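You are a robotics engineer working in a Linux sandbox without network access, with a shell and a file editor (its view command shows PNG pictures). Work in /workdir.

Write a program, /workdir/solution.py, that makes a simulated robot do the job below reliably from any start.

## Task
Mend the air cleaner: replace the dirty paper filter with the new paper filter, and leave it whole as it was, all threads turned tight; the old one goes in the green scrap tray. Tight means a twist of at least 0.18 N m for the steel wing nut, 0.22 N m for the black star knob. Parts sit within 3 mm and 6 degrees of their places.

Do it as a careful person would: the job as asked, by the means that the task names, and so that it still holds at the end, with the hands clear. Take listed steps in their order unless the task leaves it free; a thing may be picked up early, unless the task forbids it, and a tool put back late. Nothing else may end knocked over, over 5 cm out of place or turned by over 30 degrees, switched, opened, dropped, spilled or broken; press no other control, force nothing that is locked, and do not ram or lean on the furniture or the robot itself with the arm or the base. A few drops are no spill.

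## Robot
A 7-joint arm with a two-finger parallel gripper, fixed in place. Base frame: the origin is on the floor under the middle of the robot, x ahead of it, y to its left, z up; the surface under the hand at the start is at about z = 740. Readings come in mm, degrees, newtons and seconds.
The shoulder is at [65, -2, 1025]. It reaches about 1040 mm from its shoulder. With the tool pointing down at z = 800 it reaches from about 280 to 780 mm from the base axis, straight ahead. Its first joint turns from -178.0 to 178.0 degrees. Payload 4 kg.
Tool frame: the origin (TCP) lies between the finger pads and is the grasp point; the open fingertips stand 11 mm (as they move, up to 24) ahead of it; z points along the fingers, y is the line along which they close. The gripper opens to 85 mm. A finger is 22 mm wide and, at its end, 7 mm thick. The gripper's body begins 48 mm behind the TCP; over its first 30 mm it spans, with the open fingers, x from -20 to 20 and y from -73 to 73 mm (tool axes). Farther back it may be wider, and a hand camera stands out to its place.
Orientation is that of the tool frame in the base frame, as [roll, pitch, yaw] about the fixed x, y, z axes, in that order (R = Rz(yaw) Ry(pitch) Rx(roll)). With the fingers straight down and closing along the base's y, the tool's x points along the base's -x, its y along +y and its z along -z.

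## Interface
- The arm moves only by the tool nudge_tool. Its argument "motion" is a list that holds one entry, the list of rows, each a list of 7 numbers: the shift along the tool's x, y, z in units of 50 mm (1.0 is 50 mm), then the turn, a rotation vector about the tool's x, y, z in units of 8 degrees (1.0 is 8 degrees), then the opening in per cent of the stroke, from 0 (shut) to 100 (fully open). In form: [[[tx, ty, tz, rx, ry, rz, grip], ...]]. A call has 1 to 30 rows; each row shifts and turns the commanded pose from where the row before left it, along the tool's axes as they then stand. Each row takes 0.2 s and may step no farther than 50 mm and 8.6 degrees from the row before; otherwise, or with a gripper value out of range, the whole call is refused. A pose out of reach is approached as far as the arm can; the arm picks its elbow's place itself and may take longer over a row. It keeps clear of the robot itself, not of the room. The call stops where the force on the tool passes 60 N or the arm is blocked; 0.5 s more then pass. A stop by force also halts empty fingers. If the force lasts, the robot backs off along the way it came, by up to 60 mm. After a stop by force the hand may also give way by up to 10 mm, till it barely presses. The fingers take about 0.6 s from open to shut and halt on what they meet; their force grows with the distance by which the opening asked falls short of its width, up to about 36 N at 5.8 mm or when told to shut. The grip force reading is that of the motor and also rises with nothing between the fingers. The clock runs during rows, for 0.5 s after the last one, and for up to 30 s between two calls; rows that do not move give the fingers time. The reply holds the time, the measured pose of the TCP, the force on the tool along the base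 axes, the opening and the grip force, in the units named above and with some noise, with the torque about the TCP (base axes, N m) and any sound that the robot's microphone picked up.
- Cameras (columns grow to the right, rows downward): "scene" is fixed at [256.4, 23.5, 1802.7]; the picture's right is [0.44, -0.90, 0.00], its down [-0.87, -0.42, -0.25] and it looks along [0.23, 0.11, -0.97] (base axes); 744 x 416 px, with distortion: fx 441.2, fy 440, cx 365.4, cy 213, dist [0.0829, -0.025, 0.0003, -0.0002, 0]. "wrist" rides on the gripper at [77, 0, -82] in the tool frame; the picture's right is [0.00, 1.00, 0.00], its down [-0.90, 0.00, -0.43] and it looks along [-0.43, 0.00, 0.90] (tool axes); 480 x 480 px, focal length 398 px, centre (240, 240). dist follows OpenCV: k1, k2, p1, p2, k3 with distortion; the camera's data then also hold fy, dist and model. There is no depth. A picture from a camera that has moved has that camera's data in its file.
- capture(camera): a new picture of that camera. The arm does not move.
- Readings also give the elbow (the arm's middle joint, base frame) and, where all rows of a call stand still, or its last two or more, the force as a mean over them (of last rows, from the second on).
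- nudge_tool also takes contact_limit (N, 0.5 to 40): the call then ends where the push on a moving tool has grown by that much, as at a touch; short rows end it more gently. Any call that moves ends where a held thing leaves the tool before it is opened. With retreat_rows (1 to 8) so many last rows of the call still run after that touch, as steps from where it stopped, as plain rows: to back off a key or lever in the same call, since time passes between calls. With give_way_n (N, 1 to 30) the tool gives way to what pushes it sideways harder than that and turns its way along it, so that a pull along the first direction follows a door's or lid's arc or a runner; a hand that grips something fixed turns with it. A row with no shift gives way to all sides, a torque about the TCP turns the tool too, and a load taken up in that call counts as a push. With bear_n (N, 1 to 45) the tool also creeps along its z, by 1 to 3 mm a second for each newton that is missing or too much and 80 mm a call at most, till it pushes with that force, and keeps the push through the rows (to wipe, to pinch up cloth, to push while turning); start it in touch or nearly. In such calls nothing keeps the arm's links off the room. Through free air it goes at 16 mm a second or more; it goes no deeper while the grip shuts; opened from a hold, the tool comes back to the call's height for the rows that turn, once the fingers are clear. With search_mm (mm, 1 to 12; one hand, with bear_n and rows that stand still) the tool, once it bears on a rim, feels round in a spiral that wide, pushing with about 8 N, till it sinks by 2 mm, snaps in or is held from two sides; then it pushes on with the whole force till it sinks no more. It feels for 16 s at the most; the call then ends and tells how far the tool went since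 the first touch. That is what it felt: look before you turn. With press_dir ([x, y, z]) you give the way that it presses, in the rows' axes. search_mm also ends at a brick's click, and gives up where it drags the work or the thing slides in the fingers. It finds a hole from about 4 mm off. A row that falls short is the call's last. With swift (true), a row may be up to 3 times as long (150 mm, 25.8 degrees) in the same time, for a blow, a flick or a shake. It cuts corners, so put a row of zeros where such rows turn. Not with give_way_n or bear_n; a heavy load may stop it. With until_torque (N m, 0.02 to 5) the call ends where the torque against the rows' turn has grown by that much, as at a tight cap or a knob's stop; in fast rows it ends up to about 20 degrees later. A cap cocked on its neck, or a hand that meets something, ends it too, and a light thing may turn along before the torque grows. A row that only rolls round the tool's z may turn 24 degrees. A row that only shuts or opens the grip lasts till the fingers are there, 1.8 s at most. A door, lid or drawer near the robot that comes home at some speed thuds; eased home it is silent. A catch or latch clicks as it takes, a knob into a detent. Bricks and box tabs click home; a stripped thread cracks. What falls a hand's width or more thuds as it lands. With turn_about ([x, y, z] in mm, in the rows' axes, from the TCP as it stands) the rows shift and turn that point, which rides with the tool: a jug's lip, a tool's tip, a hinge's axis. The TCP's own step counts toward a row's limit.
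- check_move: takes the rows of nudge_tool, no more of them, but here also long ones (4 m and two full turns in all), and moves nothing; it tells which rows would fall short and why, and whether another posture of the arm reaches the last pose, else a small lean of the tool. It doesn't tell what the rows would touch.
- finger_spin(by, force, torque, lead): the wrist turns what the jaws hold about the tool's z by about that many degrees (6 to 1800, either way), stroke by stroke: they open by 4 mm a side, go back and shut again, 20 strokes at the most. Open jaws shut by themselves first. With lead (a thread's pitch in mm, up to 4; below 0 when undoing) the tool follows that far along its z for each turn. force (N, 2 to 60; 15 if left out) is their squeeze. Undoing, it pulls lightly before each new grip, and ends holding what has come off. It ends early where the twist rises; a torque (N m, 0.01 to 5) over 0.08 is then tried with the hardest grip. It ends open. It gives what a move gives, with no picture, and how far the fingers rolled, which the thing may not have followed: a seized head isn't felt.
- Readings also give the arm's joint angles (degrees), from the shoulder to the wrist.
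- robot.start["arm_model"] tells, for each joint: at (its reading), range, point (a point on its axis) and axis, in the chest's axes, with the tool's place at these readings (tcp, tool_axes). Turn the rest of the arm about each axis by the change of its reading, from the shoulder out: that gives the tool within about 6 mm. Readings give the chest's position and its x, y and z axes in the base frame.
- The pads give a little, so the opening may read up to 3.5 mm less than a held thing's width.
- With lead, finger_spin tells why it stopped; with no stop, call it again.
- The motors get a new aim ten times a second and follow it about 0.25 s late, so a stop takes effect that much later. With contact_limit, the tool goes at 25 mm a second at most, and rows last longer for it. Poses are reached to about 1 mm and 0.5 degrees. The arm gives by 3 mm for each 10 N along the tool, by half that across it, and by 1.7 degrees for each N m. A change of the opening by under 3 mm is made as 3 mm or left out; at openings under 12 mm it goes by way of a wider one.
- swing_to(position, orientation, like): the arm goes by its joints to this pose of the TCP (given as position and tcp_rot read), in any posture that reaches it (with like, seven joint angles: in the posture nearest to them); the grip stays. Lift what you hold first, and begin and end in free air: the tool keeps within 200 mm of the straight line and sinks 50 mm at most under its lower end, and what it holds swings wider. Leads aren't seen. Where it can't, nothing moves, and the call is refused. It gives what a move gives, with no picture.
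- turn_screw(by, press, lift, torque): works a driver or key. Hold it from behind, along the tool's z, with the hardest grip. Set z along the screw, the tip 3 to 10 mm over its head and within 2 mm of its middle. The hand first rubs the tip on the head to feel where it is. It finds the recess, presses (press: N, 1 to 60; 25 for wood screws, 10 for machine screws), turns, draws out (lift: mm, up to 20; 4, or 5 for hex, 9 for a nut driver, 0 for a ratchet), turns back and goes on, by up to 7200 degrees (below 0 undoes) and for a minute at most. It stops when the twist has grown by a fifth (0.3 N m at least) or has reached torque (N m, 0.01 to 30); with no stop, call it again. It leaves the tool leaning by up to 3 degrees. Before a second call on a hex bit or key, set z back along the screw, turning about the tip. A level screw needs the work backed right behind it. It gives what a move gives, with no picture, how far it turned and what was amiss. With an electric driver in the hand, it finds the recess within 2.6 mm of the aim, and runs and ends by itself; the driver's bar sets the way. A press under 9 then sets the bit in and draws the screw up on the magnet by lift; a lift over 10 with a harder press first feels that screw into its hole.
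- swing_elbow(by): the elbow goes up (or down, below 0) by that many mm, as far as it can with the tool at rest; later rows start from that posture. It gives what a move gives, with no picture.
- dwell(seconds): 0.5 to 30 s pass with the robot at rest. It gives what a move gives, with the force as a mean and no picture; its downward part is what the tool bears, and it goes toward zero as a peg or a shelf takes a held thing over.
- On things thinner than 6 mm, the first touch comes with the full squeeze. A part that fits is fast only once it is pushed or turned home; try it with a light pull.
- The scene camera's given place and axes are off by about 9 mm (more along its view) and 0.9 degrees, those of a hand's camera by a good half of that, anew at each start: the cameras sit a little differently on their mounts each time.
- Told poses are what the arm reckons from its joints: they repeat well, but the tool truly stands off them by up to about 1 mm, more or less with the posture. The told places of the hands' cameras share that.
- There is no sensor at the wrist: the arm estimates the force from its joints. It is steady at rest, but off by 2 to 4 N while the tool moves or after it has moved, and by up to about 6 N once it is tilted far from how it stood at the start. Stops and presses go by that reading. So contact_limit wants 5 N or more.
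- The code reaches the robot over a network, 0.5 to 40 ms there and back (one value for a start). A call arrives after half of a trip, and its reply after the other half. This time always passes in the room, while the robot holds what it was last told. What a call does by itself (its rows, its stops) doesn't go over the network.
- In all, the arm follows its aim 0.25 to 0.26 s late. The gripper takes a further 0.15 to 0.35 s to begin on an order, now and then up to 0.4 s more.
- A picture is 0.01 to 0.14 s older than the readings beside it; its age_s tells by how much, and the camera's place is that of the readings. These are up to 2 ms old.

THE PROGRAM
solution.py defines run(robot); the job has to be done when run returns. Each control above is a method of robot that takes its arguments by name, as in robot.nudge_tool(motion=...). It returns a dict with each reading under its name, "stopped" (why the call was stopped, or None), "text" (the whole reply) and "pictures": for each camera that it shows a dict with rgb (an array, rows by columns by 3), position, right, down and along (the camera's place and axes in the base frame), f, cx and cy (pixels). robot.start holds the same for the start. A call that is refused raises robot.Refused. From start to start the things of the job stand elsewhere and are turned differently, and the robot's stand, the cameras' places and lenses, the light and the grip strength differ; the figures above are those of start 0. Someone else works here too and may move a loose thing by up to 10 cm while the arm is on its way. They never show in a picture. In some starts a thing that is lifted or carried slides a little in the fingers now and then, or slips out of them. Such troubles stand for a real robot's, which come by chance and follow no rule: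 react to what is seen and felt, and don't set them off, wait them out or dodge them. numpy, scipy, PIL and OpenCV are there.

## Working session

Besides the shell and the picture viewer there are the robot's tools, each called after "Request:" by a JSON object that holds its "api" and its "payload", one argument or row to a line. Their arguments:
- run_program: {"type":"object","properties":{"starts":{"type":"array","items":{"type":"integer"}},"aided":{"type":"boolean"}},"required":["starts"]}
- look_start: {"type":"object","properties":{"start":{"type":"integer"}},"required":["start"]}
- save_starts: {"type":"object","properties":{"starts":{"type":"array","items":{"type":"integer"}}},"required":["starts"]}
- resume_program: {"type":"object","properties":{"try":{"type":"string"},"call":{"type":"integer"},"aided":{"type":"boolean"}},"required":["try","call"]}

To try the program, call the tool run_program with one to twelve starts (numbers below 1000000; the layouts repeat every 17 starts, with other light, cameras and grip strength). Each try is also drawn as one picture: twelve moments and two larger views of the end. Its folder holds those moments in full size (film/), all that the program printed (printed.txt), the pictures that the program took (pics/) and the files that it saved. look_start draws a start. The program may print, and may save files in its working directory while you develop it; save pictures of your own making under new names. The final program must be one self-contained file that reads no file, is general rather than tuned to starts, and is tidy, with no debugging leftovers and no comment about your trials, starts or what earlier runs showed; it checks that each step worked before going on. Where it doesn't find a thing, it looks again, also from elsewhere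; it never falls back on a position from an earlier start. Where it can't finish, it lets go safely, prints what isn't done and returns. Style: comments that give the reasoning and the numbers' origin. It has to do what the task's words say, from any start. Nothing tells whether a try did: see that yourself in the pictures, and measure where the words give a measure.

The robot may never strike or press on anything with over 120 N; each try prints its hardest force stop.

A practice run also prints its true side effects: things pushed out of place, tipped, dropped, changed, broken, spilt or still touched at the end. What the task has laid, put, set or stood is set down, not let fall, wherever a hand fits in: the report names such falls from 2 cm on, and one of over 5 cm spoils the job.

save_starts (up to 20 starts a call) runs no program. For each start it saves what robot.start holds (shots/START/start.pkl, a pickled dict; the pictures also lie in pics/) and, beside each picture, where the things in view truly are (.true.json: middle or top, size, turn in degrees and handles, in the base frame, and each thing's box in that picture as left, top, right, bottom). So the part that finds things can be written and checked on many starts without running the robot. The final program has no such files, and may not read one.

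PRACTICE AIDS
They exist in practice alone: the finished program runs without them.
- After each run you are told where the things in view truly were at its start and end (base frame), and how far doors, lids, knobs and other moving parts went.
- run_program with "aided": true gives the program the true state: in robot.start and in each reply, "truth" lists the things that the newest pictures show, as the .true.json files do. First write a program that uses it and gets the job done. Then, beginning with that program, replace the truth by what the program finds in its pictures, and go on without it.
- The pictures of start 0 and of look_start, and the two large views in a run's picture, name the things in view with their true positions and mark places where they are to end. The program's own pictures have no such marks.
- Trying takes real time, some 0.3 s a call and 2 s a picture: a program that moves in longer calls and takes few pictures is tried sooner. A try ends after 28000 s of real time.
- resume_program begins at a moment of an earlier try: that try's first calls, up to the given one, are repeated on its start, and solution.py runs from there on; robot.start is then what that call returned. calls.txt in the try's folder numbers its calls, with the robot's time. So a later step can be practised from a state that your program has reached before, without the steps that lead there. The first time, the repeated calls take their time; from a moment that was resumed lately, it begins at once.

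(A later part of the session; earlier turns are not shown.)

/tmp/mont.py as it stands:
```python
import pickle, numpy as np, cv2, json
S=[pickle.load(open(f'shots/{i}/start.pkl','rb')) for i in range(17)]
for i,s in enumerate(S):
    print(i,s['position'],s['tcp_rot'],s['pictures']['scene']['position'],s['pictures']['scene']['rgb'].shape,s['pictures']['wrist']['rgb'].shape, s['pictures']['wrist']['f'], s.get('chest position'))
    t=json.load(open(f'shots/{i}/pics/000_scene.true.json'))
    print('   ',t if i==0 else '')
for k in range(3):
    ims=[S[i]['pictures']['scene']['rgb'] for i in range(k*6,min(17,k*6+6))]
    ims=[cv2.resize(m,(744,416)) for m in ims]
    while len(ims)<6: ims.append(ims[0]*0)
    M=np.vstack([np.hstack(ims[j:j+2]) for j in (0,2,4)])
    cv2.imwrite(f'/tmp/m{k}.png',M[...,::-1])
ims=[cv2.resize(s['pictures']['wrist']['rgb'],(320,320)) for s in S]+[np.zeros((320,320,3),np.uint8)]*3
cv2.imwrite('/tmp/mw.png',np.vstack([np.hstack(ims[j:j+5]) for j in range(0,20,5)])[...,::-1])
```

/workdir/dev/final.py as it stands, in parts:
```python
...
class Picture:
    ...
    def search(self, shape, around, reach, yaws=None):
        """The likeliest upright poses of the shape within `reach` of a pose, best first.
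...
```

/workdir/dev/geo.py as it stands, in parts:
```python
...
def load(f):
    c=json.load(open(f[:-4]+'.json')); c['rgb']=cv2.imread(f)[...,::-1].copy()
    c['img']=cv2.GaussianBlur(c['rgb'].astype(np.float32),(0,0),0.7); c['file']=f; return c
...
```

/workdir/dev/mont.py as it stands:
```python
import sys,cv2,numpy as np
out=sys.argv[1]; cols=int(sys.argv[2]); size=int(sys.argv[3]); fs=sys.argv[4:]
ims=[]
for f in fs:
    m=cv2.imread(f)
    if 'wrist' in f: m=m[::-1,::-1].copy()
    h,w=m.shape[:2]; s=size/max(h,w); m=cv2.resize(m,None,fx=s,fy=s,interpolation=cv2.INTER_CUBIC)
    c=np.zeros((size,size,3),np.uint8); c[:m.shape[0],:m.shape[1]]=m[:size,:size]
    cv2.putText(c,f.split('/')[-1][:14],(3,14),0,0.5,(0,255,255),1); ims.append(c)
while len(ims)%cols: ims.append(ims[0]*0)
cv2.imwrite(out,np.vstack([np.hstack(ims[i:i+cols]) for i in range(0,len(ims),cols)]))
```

```bash
cd /workdir && sed -n 400,780p dev/src/e_job.py
```

```text
    def take_off(self, part):
        """End with the part in the hand, clear of the stack."""
        if part in self.bench.loose:
            return self.pick(part)
        self.grip_on_stud(part)
        if part.lead:
            self.unscrew(part)
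        del self.bench.stacked[part]
        self.slide(part.entry + 6)

    def bring(self, part):
        """Fetch a part and hold it just above where it enters the stack."""
        arm, bench = self.arm, self.bench
        self.pick(part)
        # Over the stud the hand can slant only outward, and to turn a part it has to be upright.
        if self.grasp.level > 1 or self.grasp.level < -1 and (part.lead or part is COVER):
            self.park()
            self.pick(part)
        grasp, easy = self.grasp, arm.easy_yaw(bench.stud.foot)
        yaw = easy + 155 if part.lead else easy
        if part is COVER:
            yaw = easy + np.clip(nearest(self.label - grasp.turn - easy, 360, 0), -150, 150)
        gripped = None if part.soft else self.see_held()
        self.travel(grasp.hand_for(bench.stud.foot, yaw, grasp.level), yaw, grasp.level)
        if not part.soft:
            shift = self.see_held() - gripped
            if abs(shift @ self.ACROSS_VIEW) > 1.7:
                grasp.offset = grasp.offset + shift * [1, 0, 1]
        arm.sink(grasp.hand_for(bench.on_stud(part.entry + 12), yaw, grasp.level))

    def square_cover(self):
        """Turn the seated cover till its label faces the way it did. The reading is good to a degree."""
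        arm, bench = self.arm, self.bench
        for _ in range(4):
            label = label_bearing(self.look_round(bench.on_stud(KNOB.seat + KNOB.hold + 8)), bench.on_stud(COVER.seat))
            error = nearest(label - self.label, 360, 0)
            if abs(error) < 2.1:
                return
            self.grip_on_stud(COVER, arm.easy_yaw(bench.stud.foot) + error / 2)
            arm.roll(arm.yaw - error, sweep=4)
            self.let_go()
            self.sight(COVER)
        raise Mishap("the cover does not stay turned as it was")

    # ---- threads

    def regrip(self, part, pose, start, firm):
        """With the fingers open round a nut or knob, turn them to a yaw near `start` that suits
        it, and shut them."""
        arm, bench = self.arm, self.bench
        across = 0 if firm else part.across
        for _ in range(3):
            bench.stack(part, pose)
            arm.roll(nearest(pose.yaw + across, part.shape.period, start))
            seen = self.look().find(part.shape, bench.stacked[part], 1, pose.yaw + np.arange(-30, 31, 6),
                                    sideways=0.15, height=1.0)
            if seen.score > SURE - 0.1:
                bench.stack(part, seen)
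            pose = bench.stacked[part]
            yaw, position = nearest(pose.yaw + across, part.shape.period, arm.yaw), pose.foot + part.hold * UP
            if abs(yaw - arm.yaw) > 3 or np.linalg.norm(position - arm.position) > 0.6:
                arm.move(position, yaw)
            if self.close_on(part, pose, part.firm if firm else part.width):
                return
        raise Mishap(f"the {part.name} could not be gripped")

    def resists(self, way):
        """Pull (1) or push (-1) the gripped nut or knob by 2.5 mm, about 8 N. If the thread
        holds it, the arm gives instead of following."""
        arm, before = self.arm, self.arm.tcp[2]
        arm.move(arm.position + 2.5 * way * UP, stride=1.25)
        return way * (arm.tcp[2] - before) < 1.4

    def is_caught(self):
        low, caught = self.arm.position, self.resists(1)
        self.arm.move(low)
        return caught

    def rest_on_thread(self):
        """Lower the held nut or knob till the thread bears it: if it were let go any higher,
        it could topple off the stud. As far as it still sinks, it has slid up in the fingers."""
        arm, before = self.arm, self.arm.tcp[2]
        arm.relax()
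        if not any(self.resists(-1) for _ in range(5)):
            raise Mishap(f"the {self.grasp.part.name} does not meet its thread")
        arm.relax()
        self.grasp.offset[2] -= before - arm.tcp[2]

    def unscrew(self, part):
        """From the firm grip: break it loose, then undo it stroke by stroke in the carrying grip."""
        arm, easy = self.arm, self.arm.easy_yaw(self.bench.stud.foot)
        arm.roll(arm.yaw + 90, sweep=5)
        for _ in range(24):
            self.regrip(part, self.let_go(), easy - part.stroke / 2, firm=False)
            arm.roll(min(arm.yaw + part.stroke, easy + 160))
            arm.move(arm.position + part.lead * part.stroke / 360 * UP)
            if not self.is_caught():
                return
        raise Mishap(f"the {part.name} did not come off")

    def screw_on(self, part):
        """With the part held on its thread: turn it under a light push till it takes, then till
        it is tight. Gives the pose in which it was left."""
        arm, easy = self.arm, self.arm.easy_yaw(self.bench.stud.foot)
        start = easy + 155 - part.shape.period / 2
        for _ in range(4):
            self.rest_on_thread()
            arm.move(arm.at_height(arm.tcp[2] - 1.2))
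            arm.roll(easy - 155, sweep=8, until_torque=0.5)
            arm.move(arm.at_height(arm.tcp[2]))
            if self.is_caught():
                break
            self.rest_on_thread()
            self.regrip(part, self.let_go(), start, firm=False)
        else:
            raise Mishap(f"the {part.name} did not take its thread")
        pose = self.let_go()
        for _ in range(24):
            self.regrip(part, pose, start, firm=True)
            felt_tight, wound = self.tighten(easy - 140), arm.true_yaw
            pose = self.let_go()
            # The arm gives by 1.7 degrees per N m, so springing back by 0.55 proves over 0.3 N m.
            if felt_tight and wound - arm.true_yaw > 0.55:
                return pose
        raise Mishap(f"the {part.name} did not get tight")

    def tighten(self, end):
        """One stroke to the yaw `end`; True if it got tight on the way. The torque reading is
        noisy (0.12 N m), so a stop is followed up in small steps, and about twice the
        required twist is asked for. Past the seat, the twist grows by 0.02 N m a degree."""
        arm = self.arm
        for _ in range(10):
            if arm.yaw < end + 3 or arm.roll(end, sweep=6, until_torque=0.3):
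                break
            twists = []
            while arm.yaw > end - 18 and len(twists) < 20 and (len(twists) < 5 or np.mean(twists[-3:]) > 0.12):
                arm.roll(arm.yaw - 3)
                twists.append(arm.reading["wrist_torque"][2])
                if len(twists) > 1 and np.mean(twists[-2:]) > 0.42:
                    return True
        return False

    # ---- the steps

    def remove(self, part):
        if part in self.bench.stacked or apart(self.bench.loose[part].foot, self.bench.stud.foot) < 110:
            self.take_off(part)
            self.park()

    def scrap(self, part):
        arm, bench = self.arm, self.bench
        for _ in range(3):
            if part in bench.loose:
                self.travel(bench.loose[TRAY].foot, arm.easy_yaw(bench.loose[TRAY].foot))
                self.locate(TRAY)
                self.locate(part)
                if bench.in_tray(part):
                    return
            self.take_off(part)
            # From 150 mm short of the tray, the camera sees all of it past the held filter.
            place = bench.loose[TRAY].foot
            self.lookout(place[:2] + polar(150, arm.easy_yaw(place)))
            place = self.locate(TRAY).foot + TRAY_FLOOR * UP
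            self.set_down(place, arm.easy_yaw(place), self.grasp.level)
        raise Mishap(f"the {part.name} is not in the tray")

    def install(self, part):
        arm, bench = self.arm, self.bench
        if part in bench.loose:
            self.bring(part)
        else:
            self.grip_on_stud(part)
        height = self.held_pose().foot[2] - bench.height
        self.slide(min(height, part.thread or part.seat) - 1.5)
        if part.lead:
            left = self.screw_on(part)
        else:
            arm.relax()
            left = self.let_go()
        bench.stack(part, Pose(bench.on_stud(part.seat), left.yaw))
        if abs(self.sight(part) - part.seat) > 2.5:
            raise Mishap(f"the {part.name} is not on its seat")
        if part is COVER:
            self.square_cover()

    # ---- putting mishaps right

    def unload(self):
        """Empty the hand and raise it. What it may still hold, in whatever way, is carried
        to a free patch if it comes along, and lowered by feel before it is let go."""
        arm, bench = self.arm, self.bench
        arm.grip(arm.opening)       # after a slip, the fingers are still on their way
        if self.grasp and not arm.empty:
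            part = self.grasp.part
            spots = bench.free_spots(part, arm.shoulder)
            if spots and arm.probe(arm.raised(bench.height + STUD_TOP + 45 + part.shape.height), stride=2.0):
                arm.probe(arm.within_reach(np.array([*spots[0][0][:2], arm.position[2]]), arm.axes), stride=5.0)
            arm.probe(arm.at_height(bench.height + max(part.hold / 2, 26)), stride=2.0)
            arm.relax()
        arm.grip(85 if self.grasp else arm.opening)
        self.grasp = None
        arm.probe(arm.raised(bench.height + self.HIGH), stride=4.0)
        arm.grip(85)

    def suspects(self, shape, trail):
        """Places where a lost part may be, likeliest first; `trail` is where the hand has been."""
        bench = self.bench

        def nearest_first(places):
            return sorted(places, key=lambda place: min(apart(place, been) for been in trail))

        if apart(trail[0], bench.stud.foot) < 50:
            yield bench.stud.foot
        for place in [0.9 * been for been in trail] + self.LOOKOUTS[:5]:
            yield from nearest_first(bench.strays(self.lookout(place), shape))[:3]
        # A part beside the cleaner or in the tray makes no patch of its own on the wood.
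        hidden = [bench.stud.foot + [*polar(68, angle), 0] for angle in range(0, 360, 60)]
        hidden += [bench.loose[TRAY].to_base(np.array([*polar(32, angle), 0])) for angle in range(45, 360, 90)]
        yield from nearest_first([bench.stud.foot, *hidden, *(np.array([*been[:2], bench.height]) for been in trail)])
        for place in self.LOOKOUTS[5:]:
            yield from nearest_first(bench.strays(self.lookout(place), shape))[:3]

    def hunt(self, part, trail):
        """Search for a part in any attitude, looking at each suspect place from four sides.
        With so much freedom chance fits score higher, the more so for a shape without a colour,
        so only a clear one ends the search early."""
        bench, shape = self.bench, part.shape
        searched, found = [], Pose(trail[0])
        for place in self.suspects(shape, trail):
            if any(apart(place, done) < 20 for done in searched) or apart(place, self.arm.shoulder) < 200:
                continue
            searched.append(place)
            if apart(place, bench.stud.foot) < 1:
                # Hung on the stud, it may be at any height, but cannot lean far.
                offsets = np.vstack([grid(15, 3) + z * UP for z in np.arange(part.seat - 6, STUD_TOP + 5, 3)])
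                most = 35
            else:
                offsets = grid(36, 3) + bench.floor(place + grid(36, 3))[:, None] * UP
                most = 90 if part.soft else 180     # the foam's two ends are alike
            pose = triangulate(self.look_at(place, 215 + 0.3 * shape.height), shape, place, offsets, most)
            others = [known for other, known in bench.loose.items() if other is not TRAY]
            if all(apart(shape.support(pose), known.foot) > 15 for known in others):
                found = best([found, pose])
            if found.score > SURE + (0.1 if shape.colour else 0.15):
                break
        if found.score < SURE:
            raise GiveUp(f"the {part.name} is lost")
        return found

    def right(self, part, pose):
        """Take a part that leans or lies, with the jaws square to its lean, and stand it up
        as far as the hand's pitch allows. One that is upside down takes two such turns.
        A round one that lies may be taken with the hand banked about it, for a longer reach."""
        arm, bench, shape = self.arm, self.bench, part.shape
        opening = part.opening if pose.lean < 120 else part.wide_opening
        yaws = bearing(pose.axes[:, 2]) + np.arange(0, 360, 180 if 8 < pose.lean < 172 else 30)
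        banks = (0, -20, 20, -35, 35) if abs(pose.lean - 90) < 15 and not shape.period else (0,)
        options = []
        for yaw, pitch, bank in product(yaws, range(self.PITCHES[1], self.PITCHES[0], -5), banks):
            level = pitch + bearing((pose.axes[2, 2], pose.axes[:2, 2] @ polar(1, yaw)))
            left = abs(level - np.clip(level, *self.PITCHES))
            cost = 0.8 * left + 0.25 * abs(level) + 0.1 * abs(pitch) + 0.5 * abs(bank)
            options.append((cost, self.grip_point(part, pose, tool_axes(yaw, pitch, bank)), yaw, pitch, bank))
        position, yaw, pitch, bank = self.choose_hand(part, opening, options)
        axes = tool_axes(yaw, pitch, bank)
        arm.grip(opening)
        self.travel(arm.above(position, axes, bench.height + self.HIGH), yaw, pitch, bank, height=self.HIGH)
        arm.sink(position + (shape.height + 20) * way_out(axes))
        arm.probe(position, stride=2.5)
        if not self.close_on(part, pose):
            raise Mishap(f"the {part.name} could not be gripped where it lies")
        grasp, support = self.grasp, shape.support(pose)
        if apart(support, bench.stud.foot) < 0.6 * shape.radius:
            # Hung on the stud, it has to be straightened and centred before it can be drawn off.
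            height = pose.foot[2] - bench.height + shape.radius * np.sin(np.radians(pose.lean))
            arm.probe(grasp.hand_for(bench.on_stud(height), yaw, grasp.level), stride=1.0, pitch=grasp.level)
            self.slide(max(height, part.entry) + 6)
        self.park()

    def fetch_out(self, part, pose):
        """Take a part that is hemmed in by any grip that has room, and lay it on a free patch as it is.
        Chance decides between nearly equal grips, so that one that fails is not repeated. The hand
        goes in and out along its fingers, which can thus get under the cleaner's dish."""
        arm, cloud = self.arm, pose.to_base(part.shape.cloud)
        yaws = [yaw for yaw in range(0, 360, 15) if np.ptp(cloud @ tool_axes(yaw)[:, 1]) < part.wide_opening - 8]
        position, yaw, pitch = self.choose_hand(part, part.wide_opening, [
            (np.random.uniform(0, 15) + 0.2 * abs(pitch),
             self.grip_point(part, pose, tool_axes(yaw, pitch)), yaw, pitch)
            for yaw, pitch in product(yaws, range(-65, self.PITCHES[1] + 1, 10))])
        outside = position - 70 * tool_axes(yaw, pitch)[:, 2]
        arm.grip(part.wide_opening)
        self.travel(outside, yaw, pitch)
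        arm.sink(outside)
        arm.probe(position, stride=2.5)
        if not self.close_on(part, Pose(part.shape.support(pose), pose.yaw)):
            raise Mishap(f"the {part.name} could not be gripped where it lies")
        arm.probe(arm.position + 8 * UP, stride=2.0)     # clear of the plate's bolts
        arm.sink(outside, stride=2.5)
        self.park()

    def recover(self, part):
        """Find a part again, and end with it upright on the stud or the bench."""
        bench, trail = self.bench, [self.arm.tcp]
        self.unload()
        if part is None:
            return
        trail.append(self.arm.tcp)
        for known in (bench.loose, bench.stacked):
            if part in known:
                trail.append(known.pop(part).foot)
        pose = self.hunt(part, [place for i, place in enumerate(trail) if all(apart(place, p) > 40 for p in trail[:i])])
        height, support = pose.foot[2] - bench.height, part.shape.support(pose)
        # On the cleaner's plate the usual grips have no room, nor where they have failed before.
        hemmed_in = apart(support, bench.stud.foot) < 75 or apart(support, self.last_found) < 10
        self.last_found = support
        if pose.lean < 5 and apart(pose.foot, bench.stud.foot) < 3:
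            bench.stack(part, pose)
        elif hemmed_in and support[2] < bench.height + 15 and not part.soft:
            self.fetch_out(part, pose)
        elif pose.lean < 8 and height < 10:
            bench.stand(part, Pose(pose.foot - (height if height < 2.5 else 0) * UP, pose.yaw))
        else:
            self.right(part, pose)

    def mend(self):
        """Work through the steps; each is begun again after a mishap, up to twelve times."""
        while self.steps:
            name, step, part = self.steps[0]
            for attempt in range(12):
                try:
                    if attempt:
                        self.recover(part)
                    step(part)
                    break
                except Mishap as mishap:
                    print(f"To {name} went wrong: {mishap}.")
            else:
                raise GiveUp("it went wrong too often")
            del self.steps[0]
        self.lookout(self.LOOKOUTS[0])


def run(robot):
    job = Job(robot)
    try:
        job.mend()
        print("The air cleaner is mended.")
    except (GiveUp, Mishap, robot.Refused) as reason:
        with suppress(Mishap):
            job.unload()
        print(f"Stopped: {reason}. Not done: {'; '.join(name for name, _, _ in job.steps) or 'raise the hand'}.")
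```

```bash
cd /workdir && python - <<'E'
import json,glob,re
calls={int(l.split()[0]):l.split() for l in open('runs/034_start66/calls.txt')}
for f in sorted(glob.glob('runs/034_start66/pics/*_wrist.json')):
    n=int(re.search(r'/(\d+)_wrist',f).group(1))
    if n in calls and 790<float(calls[n][1])<1130:
        d=json.load(open(f)); print(n,calls[n][1],[round(x) for x in d['position']],[round(x,2) for x in d['along']])
E
awk '$2>790 && $2<1130' runs/034_start66/calls.txt | awk '{printf "%s:%s:%s  ", $1,$2,substr($4,1,3)}'
```

```text
470 790.1 [675, 126, 1013] [-0.42, -0.09, -0.9]
474 798.3 [536, 40, 1042] [-0.42, -0.05, -0.91]
478 801.2 [536, 41, 879] [-0.42, -0.06, -0.9]
482 804.9 [537, 41, 849] [-0.42, -0.06, -0.9]
484 812.1 [537, 41, 849] [-0.42, -0.06, -0.9]
487 813.9 [676, 126, 1042] [-0.42, -0.08, -0.9]
497 834.6 [676, 127, 1013] [-0.42, -0.08, -0.9]
501 842.4 [627, -37, 1042] [-0.42, 0.04, -0.9]
505 848.2 [626, -36, 882] [-0.43, 0.04, -0.9]
508 874.4 [525, -31, 1246] [-0.01, 0.0, -1.0]
510 878.7 [588, -93, 1051] [-0.3, 0.0, -0.95]
515 887.7 [586, -90, 891] [-0.3, -0.0, -0.95]
522 904.7 [586, -90, 1051] [-0.3, -0.01, -0.95]
526 909.1 [586, -92, 892] [-0.3, 0.0, -0.95]
533 920.4 [586, -91, 1052] [-0.3, 0.0, -0.95]
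537 948.7 [586, -91, 891] [-0.3, 0.0, -0.95]
548 982.3 [503, -89, 1246] [-0.0, 0.0, -1.0]
551 989.3 [477, -30, 1042] [0.24, -0.36, -0.9]
553 992.1 [584, -52, 1042] [-0.36, -0.23, -0.9]
555 993.5 [562, -159, 1042] [-0.23, 0.36, -0.9]
557 999.1 [456, -136, 1041] [0.36, 0.24, -0.9]
563 1008.3 [587, -90, 1052] [-0.3, -0.01, -0.95]
567 1013.2 [586, -91, 892] [-0.3, -0.0, -0.95]
579 1037.3 [505, -88, 1246] [-0.01, 0.0, -1.0]
582 1046.8 [477, -30, 1041] [0.24, -0.36, -0.9]
585 1049.2 [585, -52, 1042] [-0.36, -0.23, -0.9]
587 1056.2 [562, -158, 1042] [-0.24, 0.36, -0.9]
589 1057.0 [456, -137, 1042] [0.36, 0.24, -0.9]
600 1083.8 [570, -30, 1048] [-0.35, 0.02, -0.94]
609 1094.1 [618, -34, 889] [-0.35, 0.02, -0.94]
613 1106.9 [516, -98, 1041] [0.19, 0.38, -0.9]
617 1119.7 [516, -98, 882] [0.2, 0.38, -0.9]
470:790.1:nud  471:790.1:cap  472:790.9:nud  473:797.4:nud  474:798.3:nud  475:798.3:cap  476:799.1:nud  477:800.5:nud  478:801.2:nud  479:802.2:nud  480:804.2:nud  481:804.9:nud  482:804.9:cap  483:805.6:nud  484:812.1:nud  485:813.1:nud  486:813.1:cap  487:813.9:nud  488:815.3:nud  489:816.3:nud  490:817.0:nud  491:817.7:nud  492:824.2:nud  493:829.5:nud  494:831.0:nud  495:832.4:nud  496:832.4:cap  497:834.6:nud  498:839.4:nud  499:839.4:cap  500:842.3:nud  501:842.4:cap  502:845.3:nud  503:845.3:cap  504:848.2:nud  505:848.2:cap  506:870.5:nud  507:873.0:swi  508:874.4:swi  509:878.7:nud  510:878.7:cap  511:879.5:nud  512:886.0:nud  513:886.9:nud  514:886.9:cap  515:887.7:nud  516:889.1:nud  517:890.2:nud  518:890.9:nud  519:891.6:nud  520:898.1:nud  521:903.4:nud  522:904.7:nud  523:905.9:swi  524:907.8:swi  525:909.1:nud  526:909.1:cap  527:910.6:nud  528:914.5:nud  529:914.5:cap  530:917.5:nud  531:917.5:cap  532:920.4:nud  533:920.4:cap  534:923.3:nud  535:923.3:cap  536:946.0:nud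  537:948.7:nud  538:954.2:nud  539:960.5:nud  540:962.0:nud  541:963.3:nud  542:968.9:nud  543:971.3:nud  544:973.4:nud  545:973.4:cap  546:974.3:nud  547:980.8:nud  548:982.3:nud  549:987.2:nud  550:988.6:nud  551:989.3:nud  552:991.0:nud  553:992.1:nud  554:992.1:cap  555:993.5:nud  556:995.6:nud  557:999.1:nud  558:999.1:cap  559:999.9:nud  560:1006.6:nud  561:1007.5:nud  562:1007.5:cap  563:1008.3:nud  564:1009.4:nud  565:1011.5:nud  566:1011.5:cap  567:1013.2:nud  568:1013.2:cap  569:1016.1:nud  570:1022.6:nud  571:1024.5:nud  572:1024.5:cap  573:1026.6:nud  574:1027.3:nud  575:1033.8:nud  576:1035.0:nud  577:1035.7:nud  578:1036.6:nud  579:1037.3:nud  580:1038.0:nud  581:1044.5:nud  582:1046.8:nud  583:1047.5:nud  584:1048.4:nud  585:1049.2:nud  586:1051.5:nud  587:1056.2:nud  588:1056.2:cap  589:1057.0:nud  590:1058.3:nud  591:1064.8:nud  592:1067.9:nud  593:1069.4:nud  594:1072.8:nud  595:1072.8:cap  596:1073.5:nud  597:1074.8:nud  598:1082.3:nud  599:1083.1:nud  600:1083.8:nud  601:1084.5:nud  602:1085.2:nud  603:1085.9:nud  604:1087.6:nud  605:1088.7:nud  606:1092.0:nud  607:1092.0:cap  608:1092.8:nud  609:1094.1:nud  610:1101.4:nud  611:1102.3:nud  612:1103.6:nud  613:1106.9:nud  614:1106.9:cap  615:1108.1:nud  616:1118.6:nud  617:1119.7:nud  618:1123.0:nud  619:1123.0:cap  620:1124.2:nud  
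```

```bash
cd /workdir && P=runs/034_start66/pics; python dev/mont.py /tmp/m66.png 5 300 $(for n in 501 505 508 510 515 522 526 533 537 548 551 553 555 557 563 567 579 582 585 587 589 600 609 613 617; do echo $P/${n}_wrist.png; done); cat $P/537_wrist.json
```

```text
{"position": [586.0, -91.4, 891.1], "right": [0.0009, -1.0, -0.001], "down": [-0.9543, -0.0012, 0.2988], "along": [-0.2988, 0.0006, -0.9543], "f": 398.5, "cx": 240.0, "cy": 240.0, "age_s": 0.097}
```

View /tmp/m66.png

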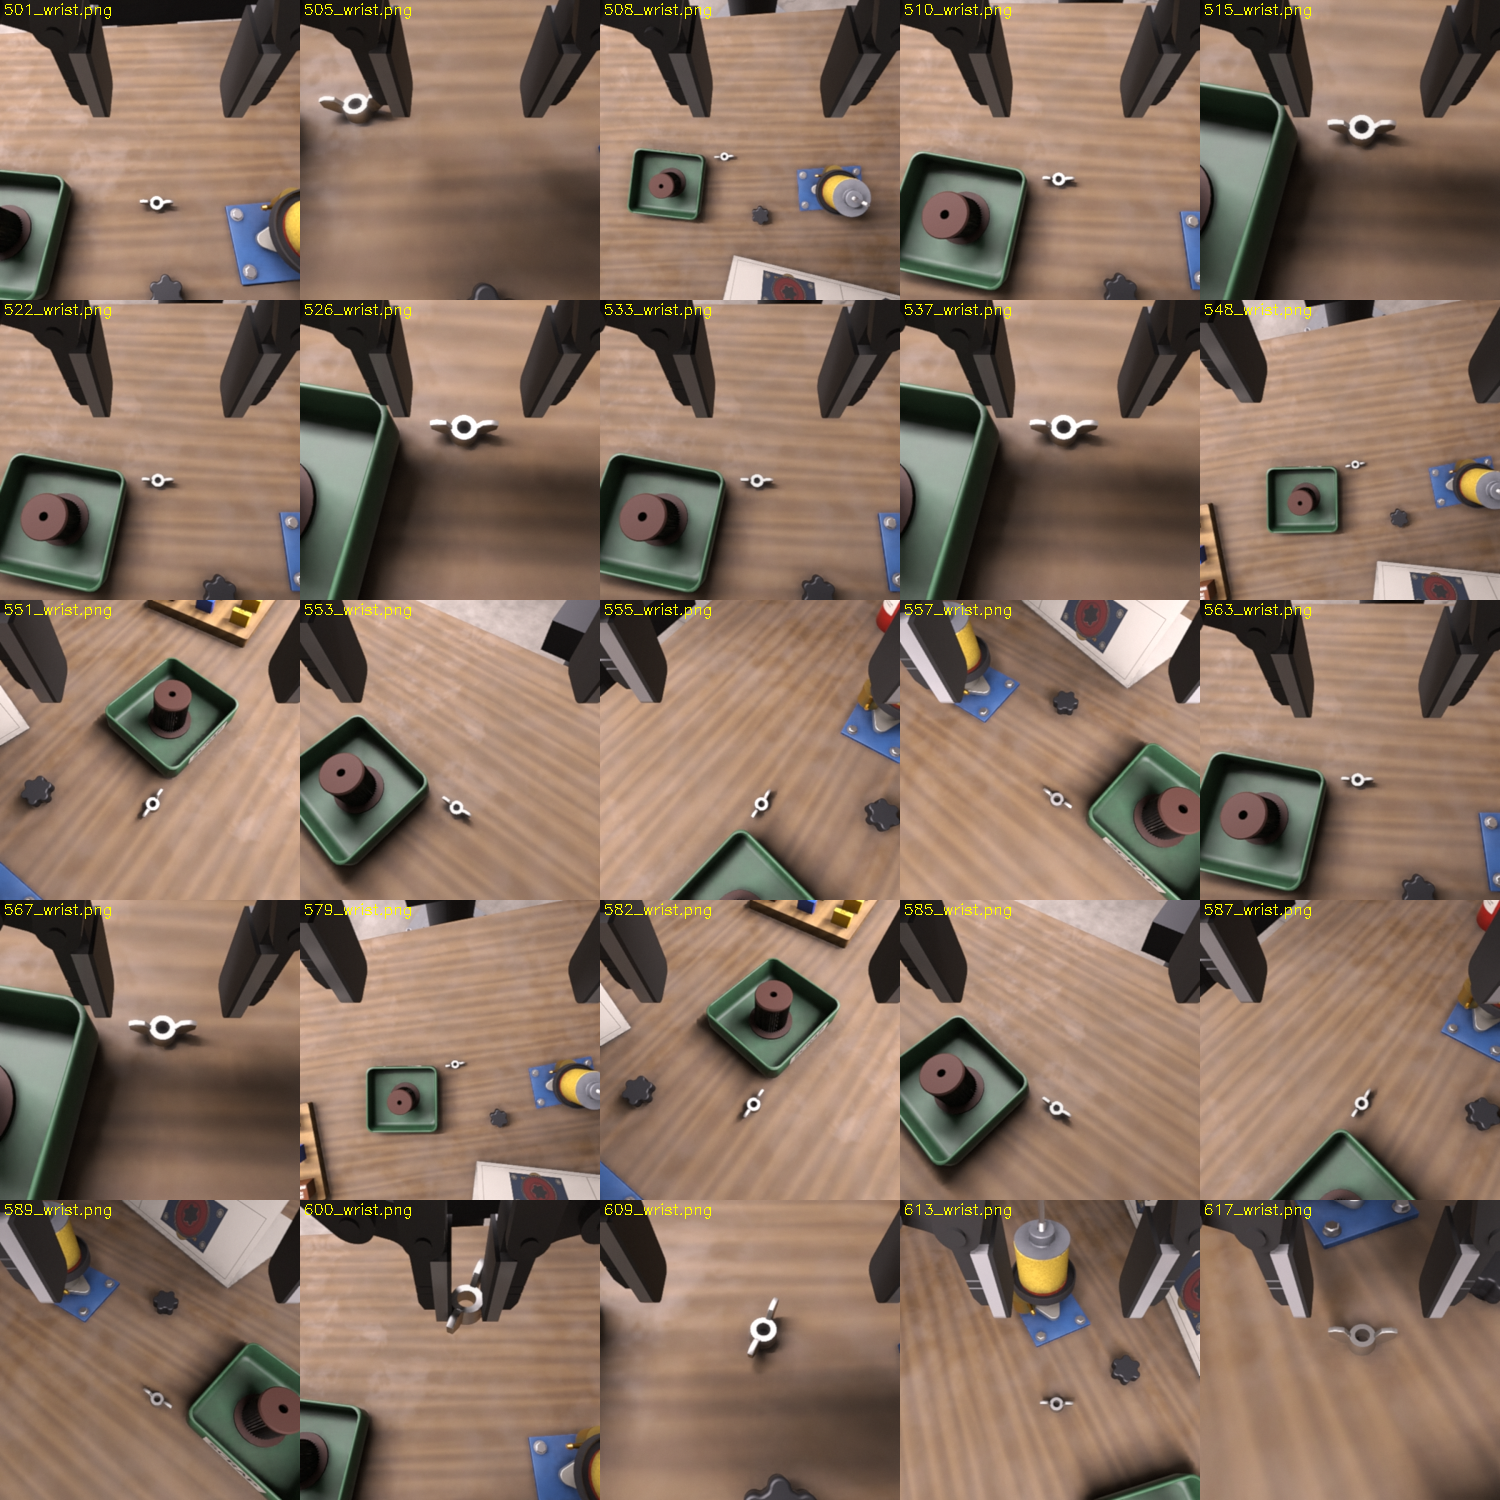

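```bash
cd /workdir && cat dev/src/d_bench.py; python - <<'E'
import json,glob,re
for s in (58,59,61):
    print('==',s)
    out=[]
    for f in sorted(glob.glob(f'runs/034_start{s}/pics/*_wrist.json')):
        n=int(re.search(r'/(\d+)_wrist',f).group(1)); d=json.load(open(f))
        out.append(f"{n}:{round(d['position'][2])}")
    print(' '.join(out))
E
```

```text
# ---------------------------------------------------------------- the bench

class Bench:
    """What is known of the work place: its height, the stud, where the parts are, and a map,
    in 10 mm cells, of where bare wood or something unknown was seen."""
    CELL = 10

    def __init__(self, height):
        self.height = height
        self.stud = None            # the pose of the cleaner
        self.stacked = {}           # part -> pose, for parts on the stud
        self.loose = {}             # part -> pose, for parts that stand elsewhere
        x, y = np.meshgrid(np.arange(0, 1100, self.CELL), np.arange(-800, 800, self.CELL))
        self.cells = np.stack([x, y], -1).astype(float)
        self.wood = np.zeros(x.shape, bool)
        self.other = np.zeros(x.shape, bool)

    def on_stud(self, height):
        return self.stud.foot + height * UP

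    def distance(self, place):
        return np.linalg.norm(self.cells - place[:2], axis=2)

    def stand(self, part, pose):
        """Enter a loose part. It accounts for whatever unknown thing was seen there."""
        self.loose[part] = pose
        self.other &= self.distance(pose.foot) > part.shape.radius + 30

    def stack(self, part, pose):
        """Enter a part on the stud, which centres it."""
        self.stacked[part] = Pose(self.on_stud(pose.foot[2] - self.height), pose.yaw)

    def in_tray(self, part):
        """The tray's floor reaches 50 mm from its middle."""
        return part in self.loose and (abs(self.loose[TRAY].to_own(self.loose[part].foot)[:2]) < 45).all()

    def floor(self, points):
        """The height of what lies under points: the cleaner's plate, the tray's floor or the bench."""
        on_plate = (abs(self.stud.to_own(points)[:, :2]) < CLEANER.PLATE).all(1)
        in_tray = (abs(self.loose[TRAY].to_own(points)[:, :2]) < 58).all(1)
        return 6.0 * on_plate + TRAY_FLOOR * in_tray

    def things(self, skip=None):
        """Known things as upright cylinders: x, y, radius, height. The cleaner is two of them."""
        rows = [(*self.stud.foot[:2], 74, 10), (*self.stud.foot[:2], 42, 175)]
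        rows += [(*pose.foot[:2], part.shape.radius, pose.foot[2] - self.height + part.shape.height)
                 for part, pose in self.loose.items() if part is not skip]
        return np.array(rows)

    def sort_cells(self, picture):
        """The cells that a picture shows as wood, and as something that is not a known thing."""
        hidden = picture.covered.copy()
        for x, y, radius, top in self.things():
            rim = ring(radius + 8, self.height)[:, :3] + [x, y, 0]
            hidden |= picture.hull(np.vstack([rim, rim + (top + 5) * UP]))
        where = picture.index(picture.project(np.dstack([self.cells, np.full(self.wood.shape, self.height)])))
        wood = cv2.blur(picture.colours["wood"].astype(np.float32), (7, 7))[where]
        return ~hidden[where] & (wood > 0.6), ~hidden[where] & (wood < 0.3)

    def note(self, picture):
        wood, other = self.sort_cells(picture)
        self.wood |= wood
        self.other |= other

    def still_free(self, picture, place, radius):
        """Whether the wood round a place is still bare. What has come there goes into the map."""
        taken = self.sort_cells(picture)[1] & self.wood
        if (taken & (self.distance(place) < radius)).sum() < 3:
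            return True
        self.wood &= ~taken
        self.other |= taken
        return False

    def strays(self, picture, shape):
        """The middles of the new patches in a picture that lie amid wood and could be the shape:
        from a third of its foot's area to four times the largest part's. One that touches
        the bench's edge or another thing shows only where there was plain wood before."""
        least, places = (shape.profile[0, 0] / self.CELL) ** 2, []
        wood, other = self.sort_cells(picture)
        plain = cv2.erode((self.wood & ~self.other).astype(np.uint8), np.ones((3, 3))) > 0
        for cells in (other, other & plain):
            count, labels = cv2.connectedComponents(cells.astype(np.uint8))
            for patch in (labels == label for label in range(1, count)):
                round_it = cv2.dilate(patch.astype(np.uint8), np.ones((5, 5))).astype(bool) & ~patch
                middle = np.array([*self.cells[patch].mean(0), self.height])
                new = (self.wood | ~self.other)[patch].mean() > 0.5 and all(apart(middle, p) > 20 for p in places)
                if new and least < patch.sum() < 300 and wood[round_it].mean() > 0.3:
                    places.append(middle)
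        return places

    def obstacles(self, skip):
        """Known things and unknown patches as cylinders. Nothing is known of a patch's height,
        so it is taken to rise steeply from its border, as the leaning leaflet does."""
        patches = cv2.morphologyEx((self.other & ~self.wood).astype(np.uint8), cv2.MORPH_OPEN, np.ones((3, 3)))
        depth = self.CELL * cv2.distanceTransform(patches, cv2.DIST_L2, 3)
        near = (depth > 0) & (depth < 140)
        unknown = np.c_[self.cells[near], np.full(near.sum(), 7.0), 20 + 1.6 * depth[near]]
        return np.vstack([self.things(skip), unknown])

    def clearance(self, obstacles, position, axes, opening):
        """The least gap round the hand, as a set of balls in the tool frame: fingertips, links,
        palm, camera and wrist. Only the fingertips may come close to the bench top."""
        balls = [(0, side * y, z, radius) for y, z, radius in (
            (opening / 2 + 3, fingertip(opening) - 10, 11), (opening / 2 + 10, -15, 14), (52, -55, 22))
            for side in (-1, 1)]
        balls = np.array(balls + [(0, 0, -70, 38), (77, 0, -82, 28), (45, 0, -100, 25), (60, 0, -185, 50),
                                  *((0, 0, z, 52) for z in (-130, -200, -260, -310))])
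        x, y, z = (balls[:, :3] @ axes.T + position - self.height * UP).T[:, :, None]
        beside = np.maximum(np.hypot(x - obstacles[:, 0], y - obstacles[:, 1]) - obstacles[:, 2], 0)
        gaps = np.hypot(beside, np.maximum(z - obstacles[:, 3], 0)) - balls[:, 3:]
        return float(min(gaps.min(), (z - balls[:, 3:])[2:].min()))

    def free_spots(self, part, shoulder):
        """Patches of bare wood near the cleaner, each with a cost, that leave the hand room
        on all sides and would still be in reach if the part were pushed by 10 cm."""
        known = self.wood.copy()
        for x, y, radius, _ in self.things(part):
            known |= self.distance([x, y]) < radius + 40
        known = cv2.morphologyEx(known.astype(np.uint8), cv2.MORPH_CLOSE, np.ones((3, 3)))
        room = self.CELL * cv2.distanceTransform(known, cv2.DIST_L2, 3)
        for x, y, radius, top in self.things(part):
            # Beside a tall thing the gripper's body and the camera need room, else just the fingers.
            tall = max(top, part.shape.height) > 60
            room = np.minimum(room, self.distance([x, y]) - radius - (25 if tall else -5))
        out = self.distance(shoulder)
        usable = self.wood & (out > 290) & (out < 590) & (room > part.shape.radius + 25)
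        cost = self.distance(self.stud.foot) + 10 * np.maximum(part.shape.radius + 60 - room, 0)
        cost = (cost + np.maximum(390 - out, 0))[usable]
        # The best are sampled closely; a slanting hand may have to make do with one of the others.
        order = np.argsort(cost)
        return [(np.array([*self.cells[usable][i], self.height]), cost[i]) for i in (*order[:160:4], *order[160::16])]
== 58
0:1196 5:1246 7:1247 10:1246 13:1053 15:1054 18:1054 20:1054 32:1011 34:1010 37:1012 39:1011 44:1038 49:1003 55:1003 66:1004 76:1004 86:1005 96:1005 105:1007 114:1006 124:1007 133:1008 146:1042 157:887 163:1015 167:944 175:1076 185:970 191:1014 196:967 201:966 211:968 220:968 228:969 237:970 245:971 254:971 263:972 271:972 280:973 288:973 297:974 307:1042 317:882 323:1013 326:955 334:1042 343:880 350:1014 353:938 360:1067 363:1068 364:1068 366:1067 373:918 379:1014 382:939 391:1247 392:1247 402:926 407:1042 408:1042 411:1042 413:1043 416:923 420:889 423:889 426:1072 436:1014 440:1042 444:917 448:869 452:1053 454:1053 463:1014 467:1042 472:879 476:850 478:850 481:1042 490:1014 494:1042 499:882 503:847 505:848 510:1042 527:974 533:973 540:973 547:974 553:973 560:971 568:971 574:970 581:970 587:970 601:968 612:1014 617:1042 620:970 624:893 627:894 635:1247 638:1067 640:1068 642:1067 644:1068 648:1041 651:969 655:893 657:894 665:1246 668:1068 670:1068 672:1068 674:1068 686:1107 697:999 702:1042 705:970 709:893 711:894 716:1076 725:1014 727:1011 729:1011 731:1011 733:1012 737:1014 741:943 748:1014 750:1011 752:1012 754:1012 756:1011 762:1042 766:887 770:849 772:849 777:1042 793:1008 799:1008 805:1008 813:1008 820:1007 826:1006 833:1005 841:1005 852:1038 856:1042 857:1042 859:1246
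== 59
0:1177 5:1246 7:1245 10:1247 13:1054 15:1054 18:1054 20:1054 32:1011 34:1011 37:1012 39:1011 44:1038 49:1003 55:1003 67:1004 77:1005 87:1006 96:1006 106:1007 115:1007 125:1008 134:1009 143:1010 156:1042 166:886 173:1014 176:943 184:1076 194:971 201:1015 205:967 211:967 220:969 229:969 238:970 247:970 256:970 264:971 273:972 281:972 290:973 298:974 307:975 319:1042 328:883 335:1014 338:955 345:1041 355:880 361:1014 364:938 372:1066 374:1066 375:1066 377:1068 384:917 391:1014 394:939 402:1246 403:1246 413:926 416:1041 417:1041 420:1041 423:922 428:888 430:889 438:1246 441:1053 443:1054 445:1053 447:1053 451:1042 454:925 458:891 460:891 463:1071 471:944 484:944 497:944 511:944 524:944 537:943 550:944 567:1052 569:1053 571:1053 573:1052 578:1013 581:938 589:1014 593:1042 596:916 600:868 604:1050 606:1051 616:1013 620:1041 624:878 628:849 630:849 633:1042 642:1014 647:1041 651:882 655:847 657:847 662:1042 679:974 686:975 692:973 698:973 706:973 712:971 718:972 726:972 731:971 750:970 767:968 777:1013 782:1041 785:970 789:893 791:893 794:1076 803:1014 805:1011 807:1012 810:1012 812:1012 816:1042 820:886 824:849 826:849 831:1042 846:1004 854:1011 869:1008 876:1008 884:1007 891:1006 898:1005 905:1004 920:1039 924:1042 925:1042 927:1246
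== 61
0:1207 5:1246 7:1246 10:1246 13:1054 15:1053 18:1054 20:1054 32:1011 34:1011 37:1011 39:1010 44:1038 49:1003 55:1003 67:1004 77:1005 87:1005 98:1006 107:1006 116:1007 126:1007 135:1009 148:1042 158:887 164:1013 168:942 176:1076 186:971 192:1014 197:967 202:966 212:968 222:968 230:969 240:969 249:968 257:970 266:970 275:972 284:972 294:971 302:973 312:974 323:1042 333:882 339:1013 342:954 350:1042 359:880 366:1014 369:937 376:1066 380:1066 388:1247 391:1052 393:1051 395:1051 397:1051 407:1025 409:1074 410:1074 414:1075 423:1246 428:1051 430:1052 432:1052 434:1051 446:1084 450:1022 451:1022 453:1022 462:879 469:1014 472:938 481:1246 482:1246 491:926 494:1042 495:1041 498:1060 501:940 505:905 508:906 511:1095 521:1014 525:1042 528:916 533:868 537:1051 539:1051 550:1014 554:1042 558:879 562:849 565:849 568:1043 577:1014 581:1043 585:883 588:1247 591:1042 595:883 599:848 601:848 606:1042 623:974 630:973 637:972 650:970 662:970 667:969 673:969 680:968 687:968 694:968 700:968 710:969 720:1013 725:1042 728:970 732:893 734:893 737:1076 746:1014 749:1011 751:1012 753:1012 755:1010 759:1042 763:886 767:849 769:849 774:1042 789:1008 796:1008 802:1009 809:1007 817:1006 823:1006 835:1005 842:1004 851:1038 856:1042 857:1042 859:1247
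```

```bash
cd /workdir && f(){ s=$1; shift; for n in "$@"; do echo runs/034_start$s/pics/${n}_wrist.png; done; }; python dev/mont.py /tmp/m58.png 6 250 $(f 58 624 627 635 638 655 657 665 668 670 686 697 716) $(f 59 430 438 441 463 471 550 567 571 578 581 589 616) $(f 61 369 376 380 388 391 407 410 414 423 428 450 462)
```

```text
(no output)
```

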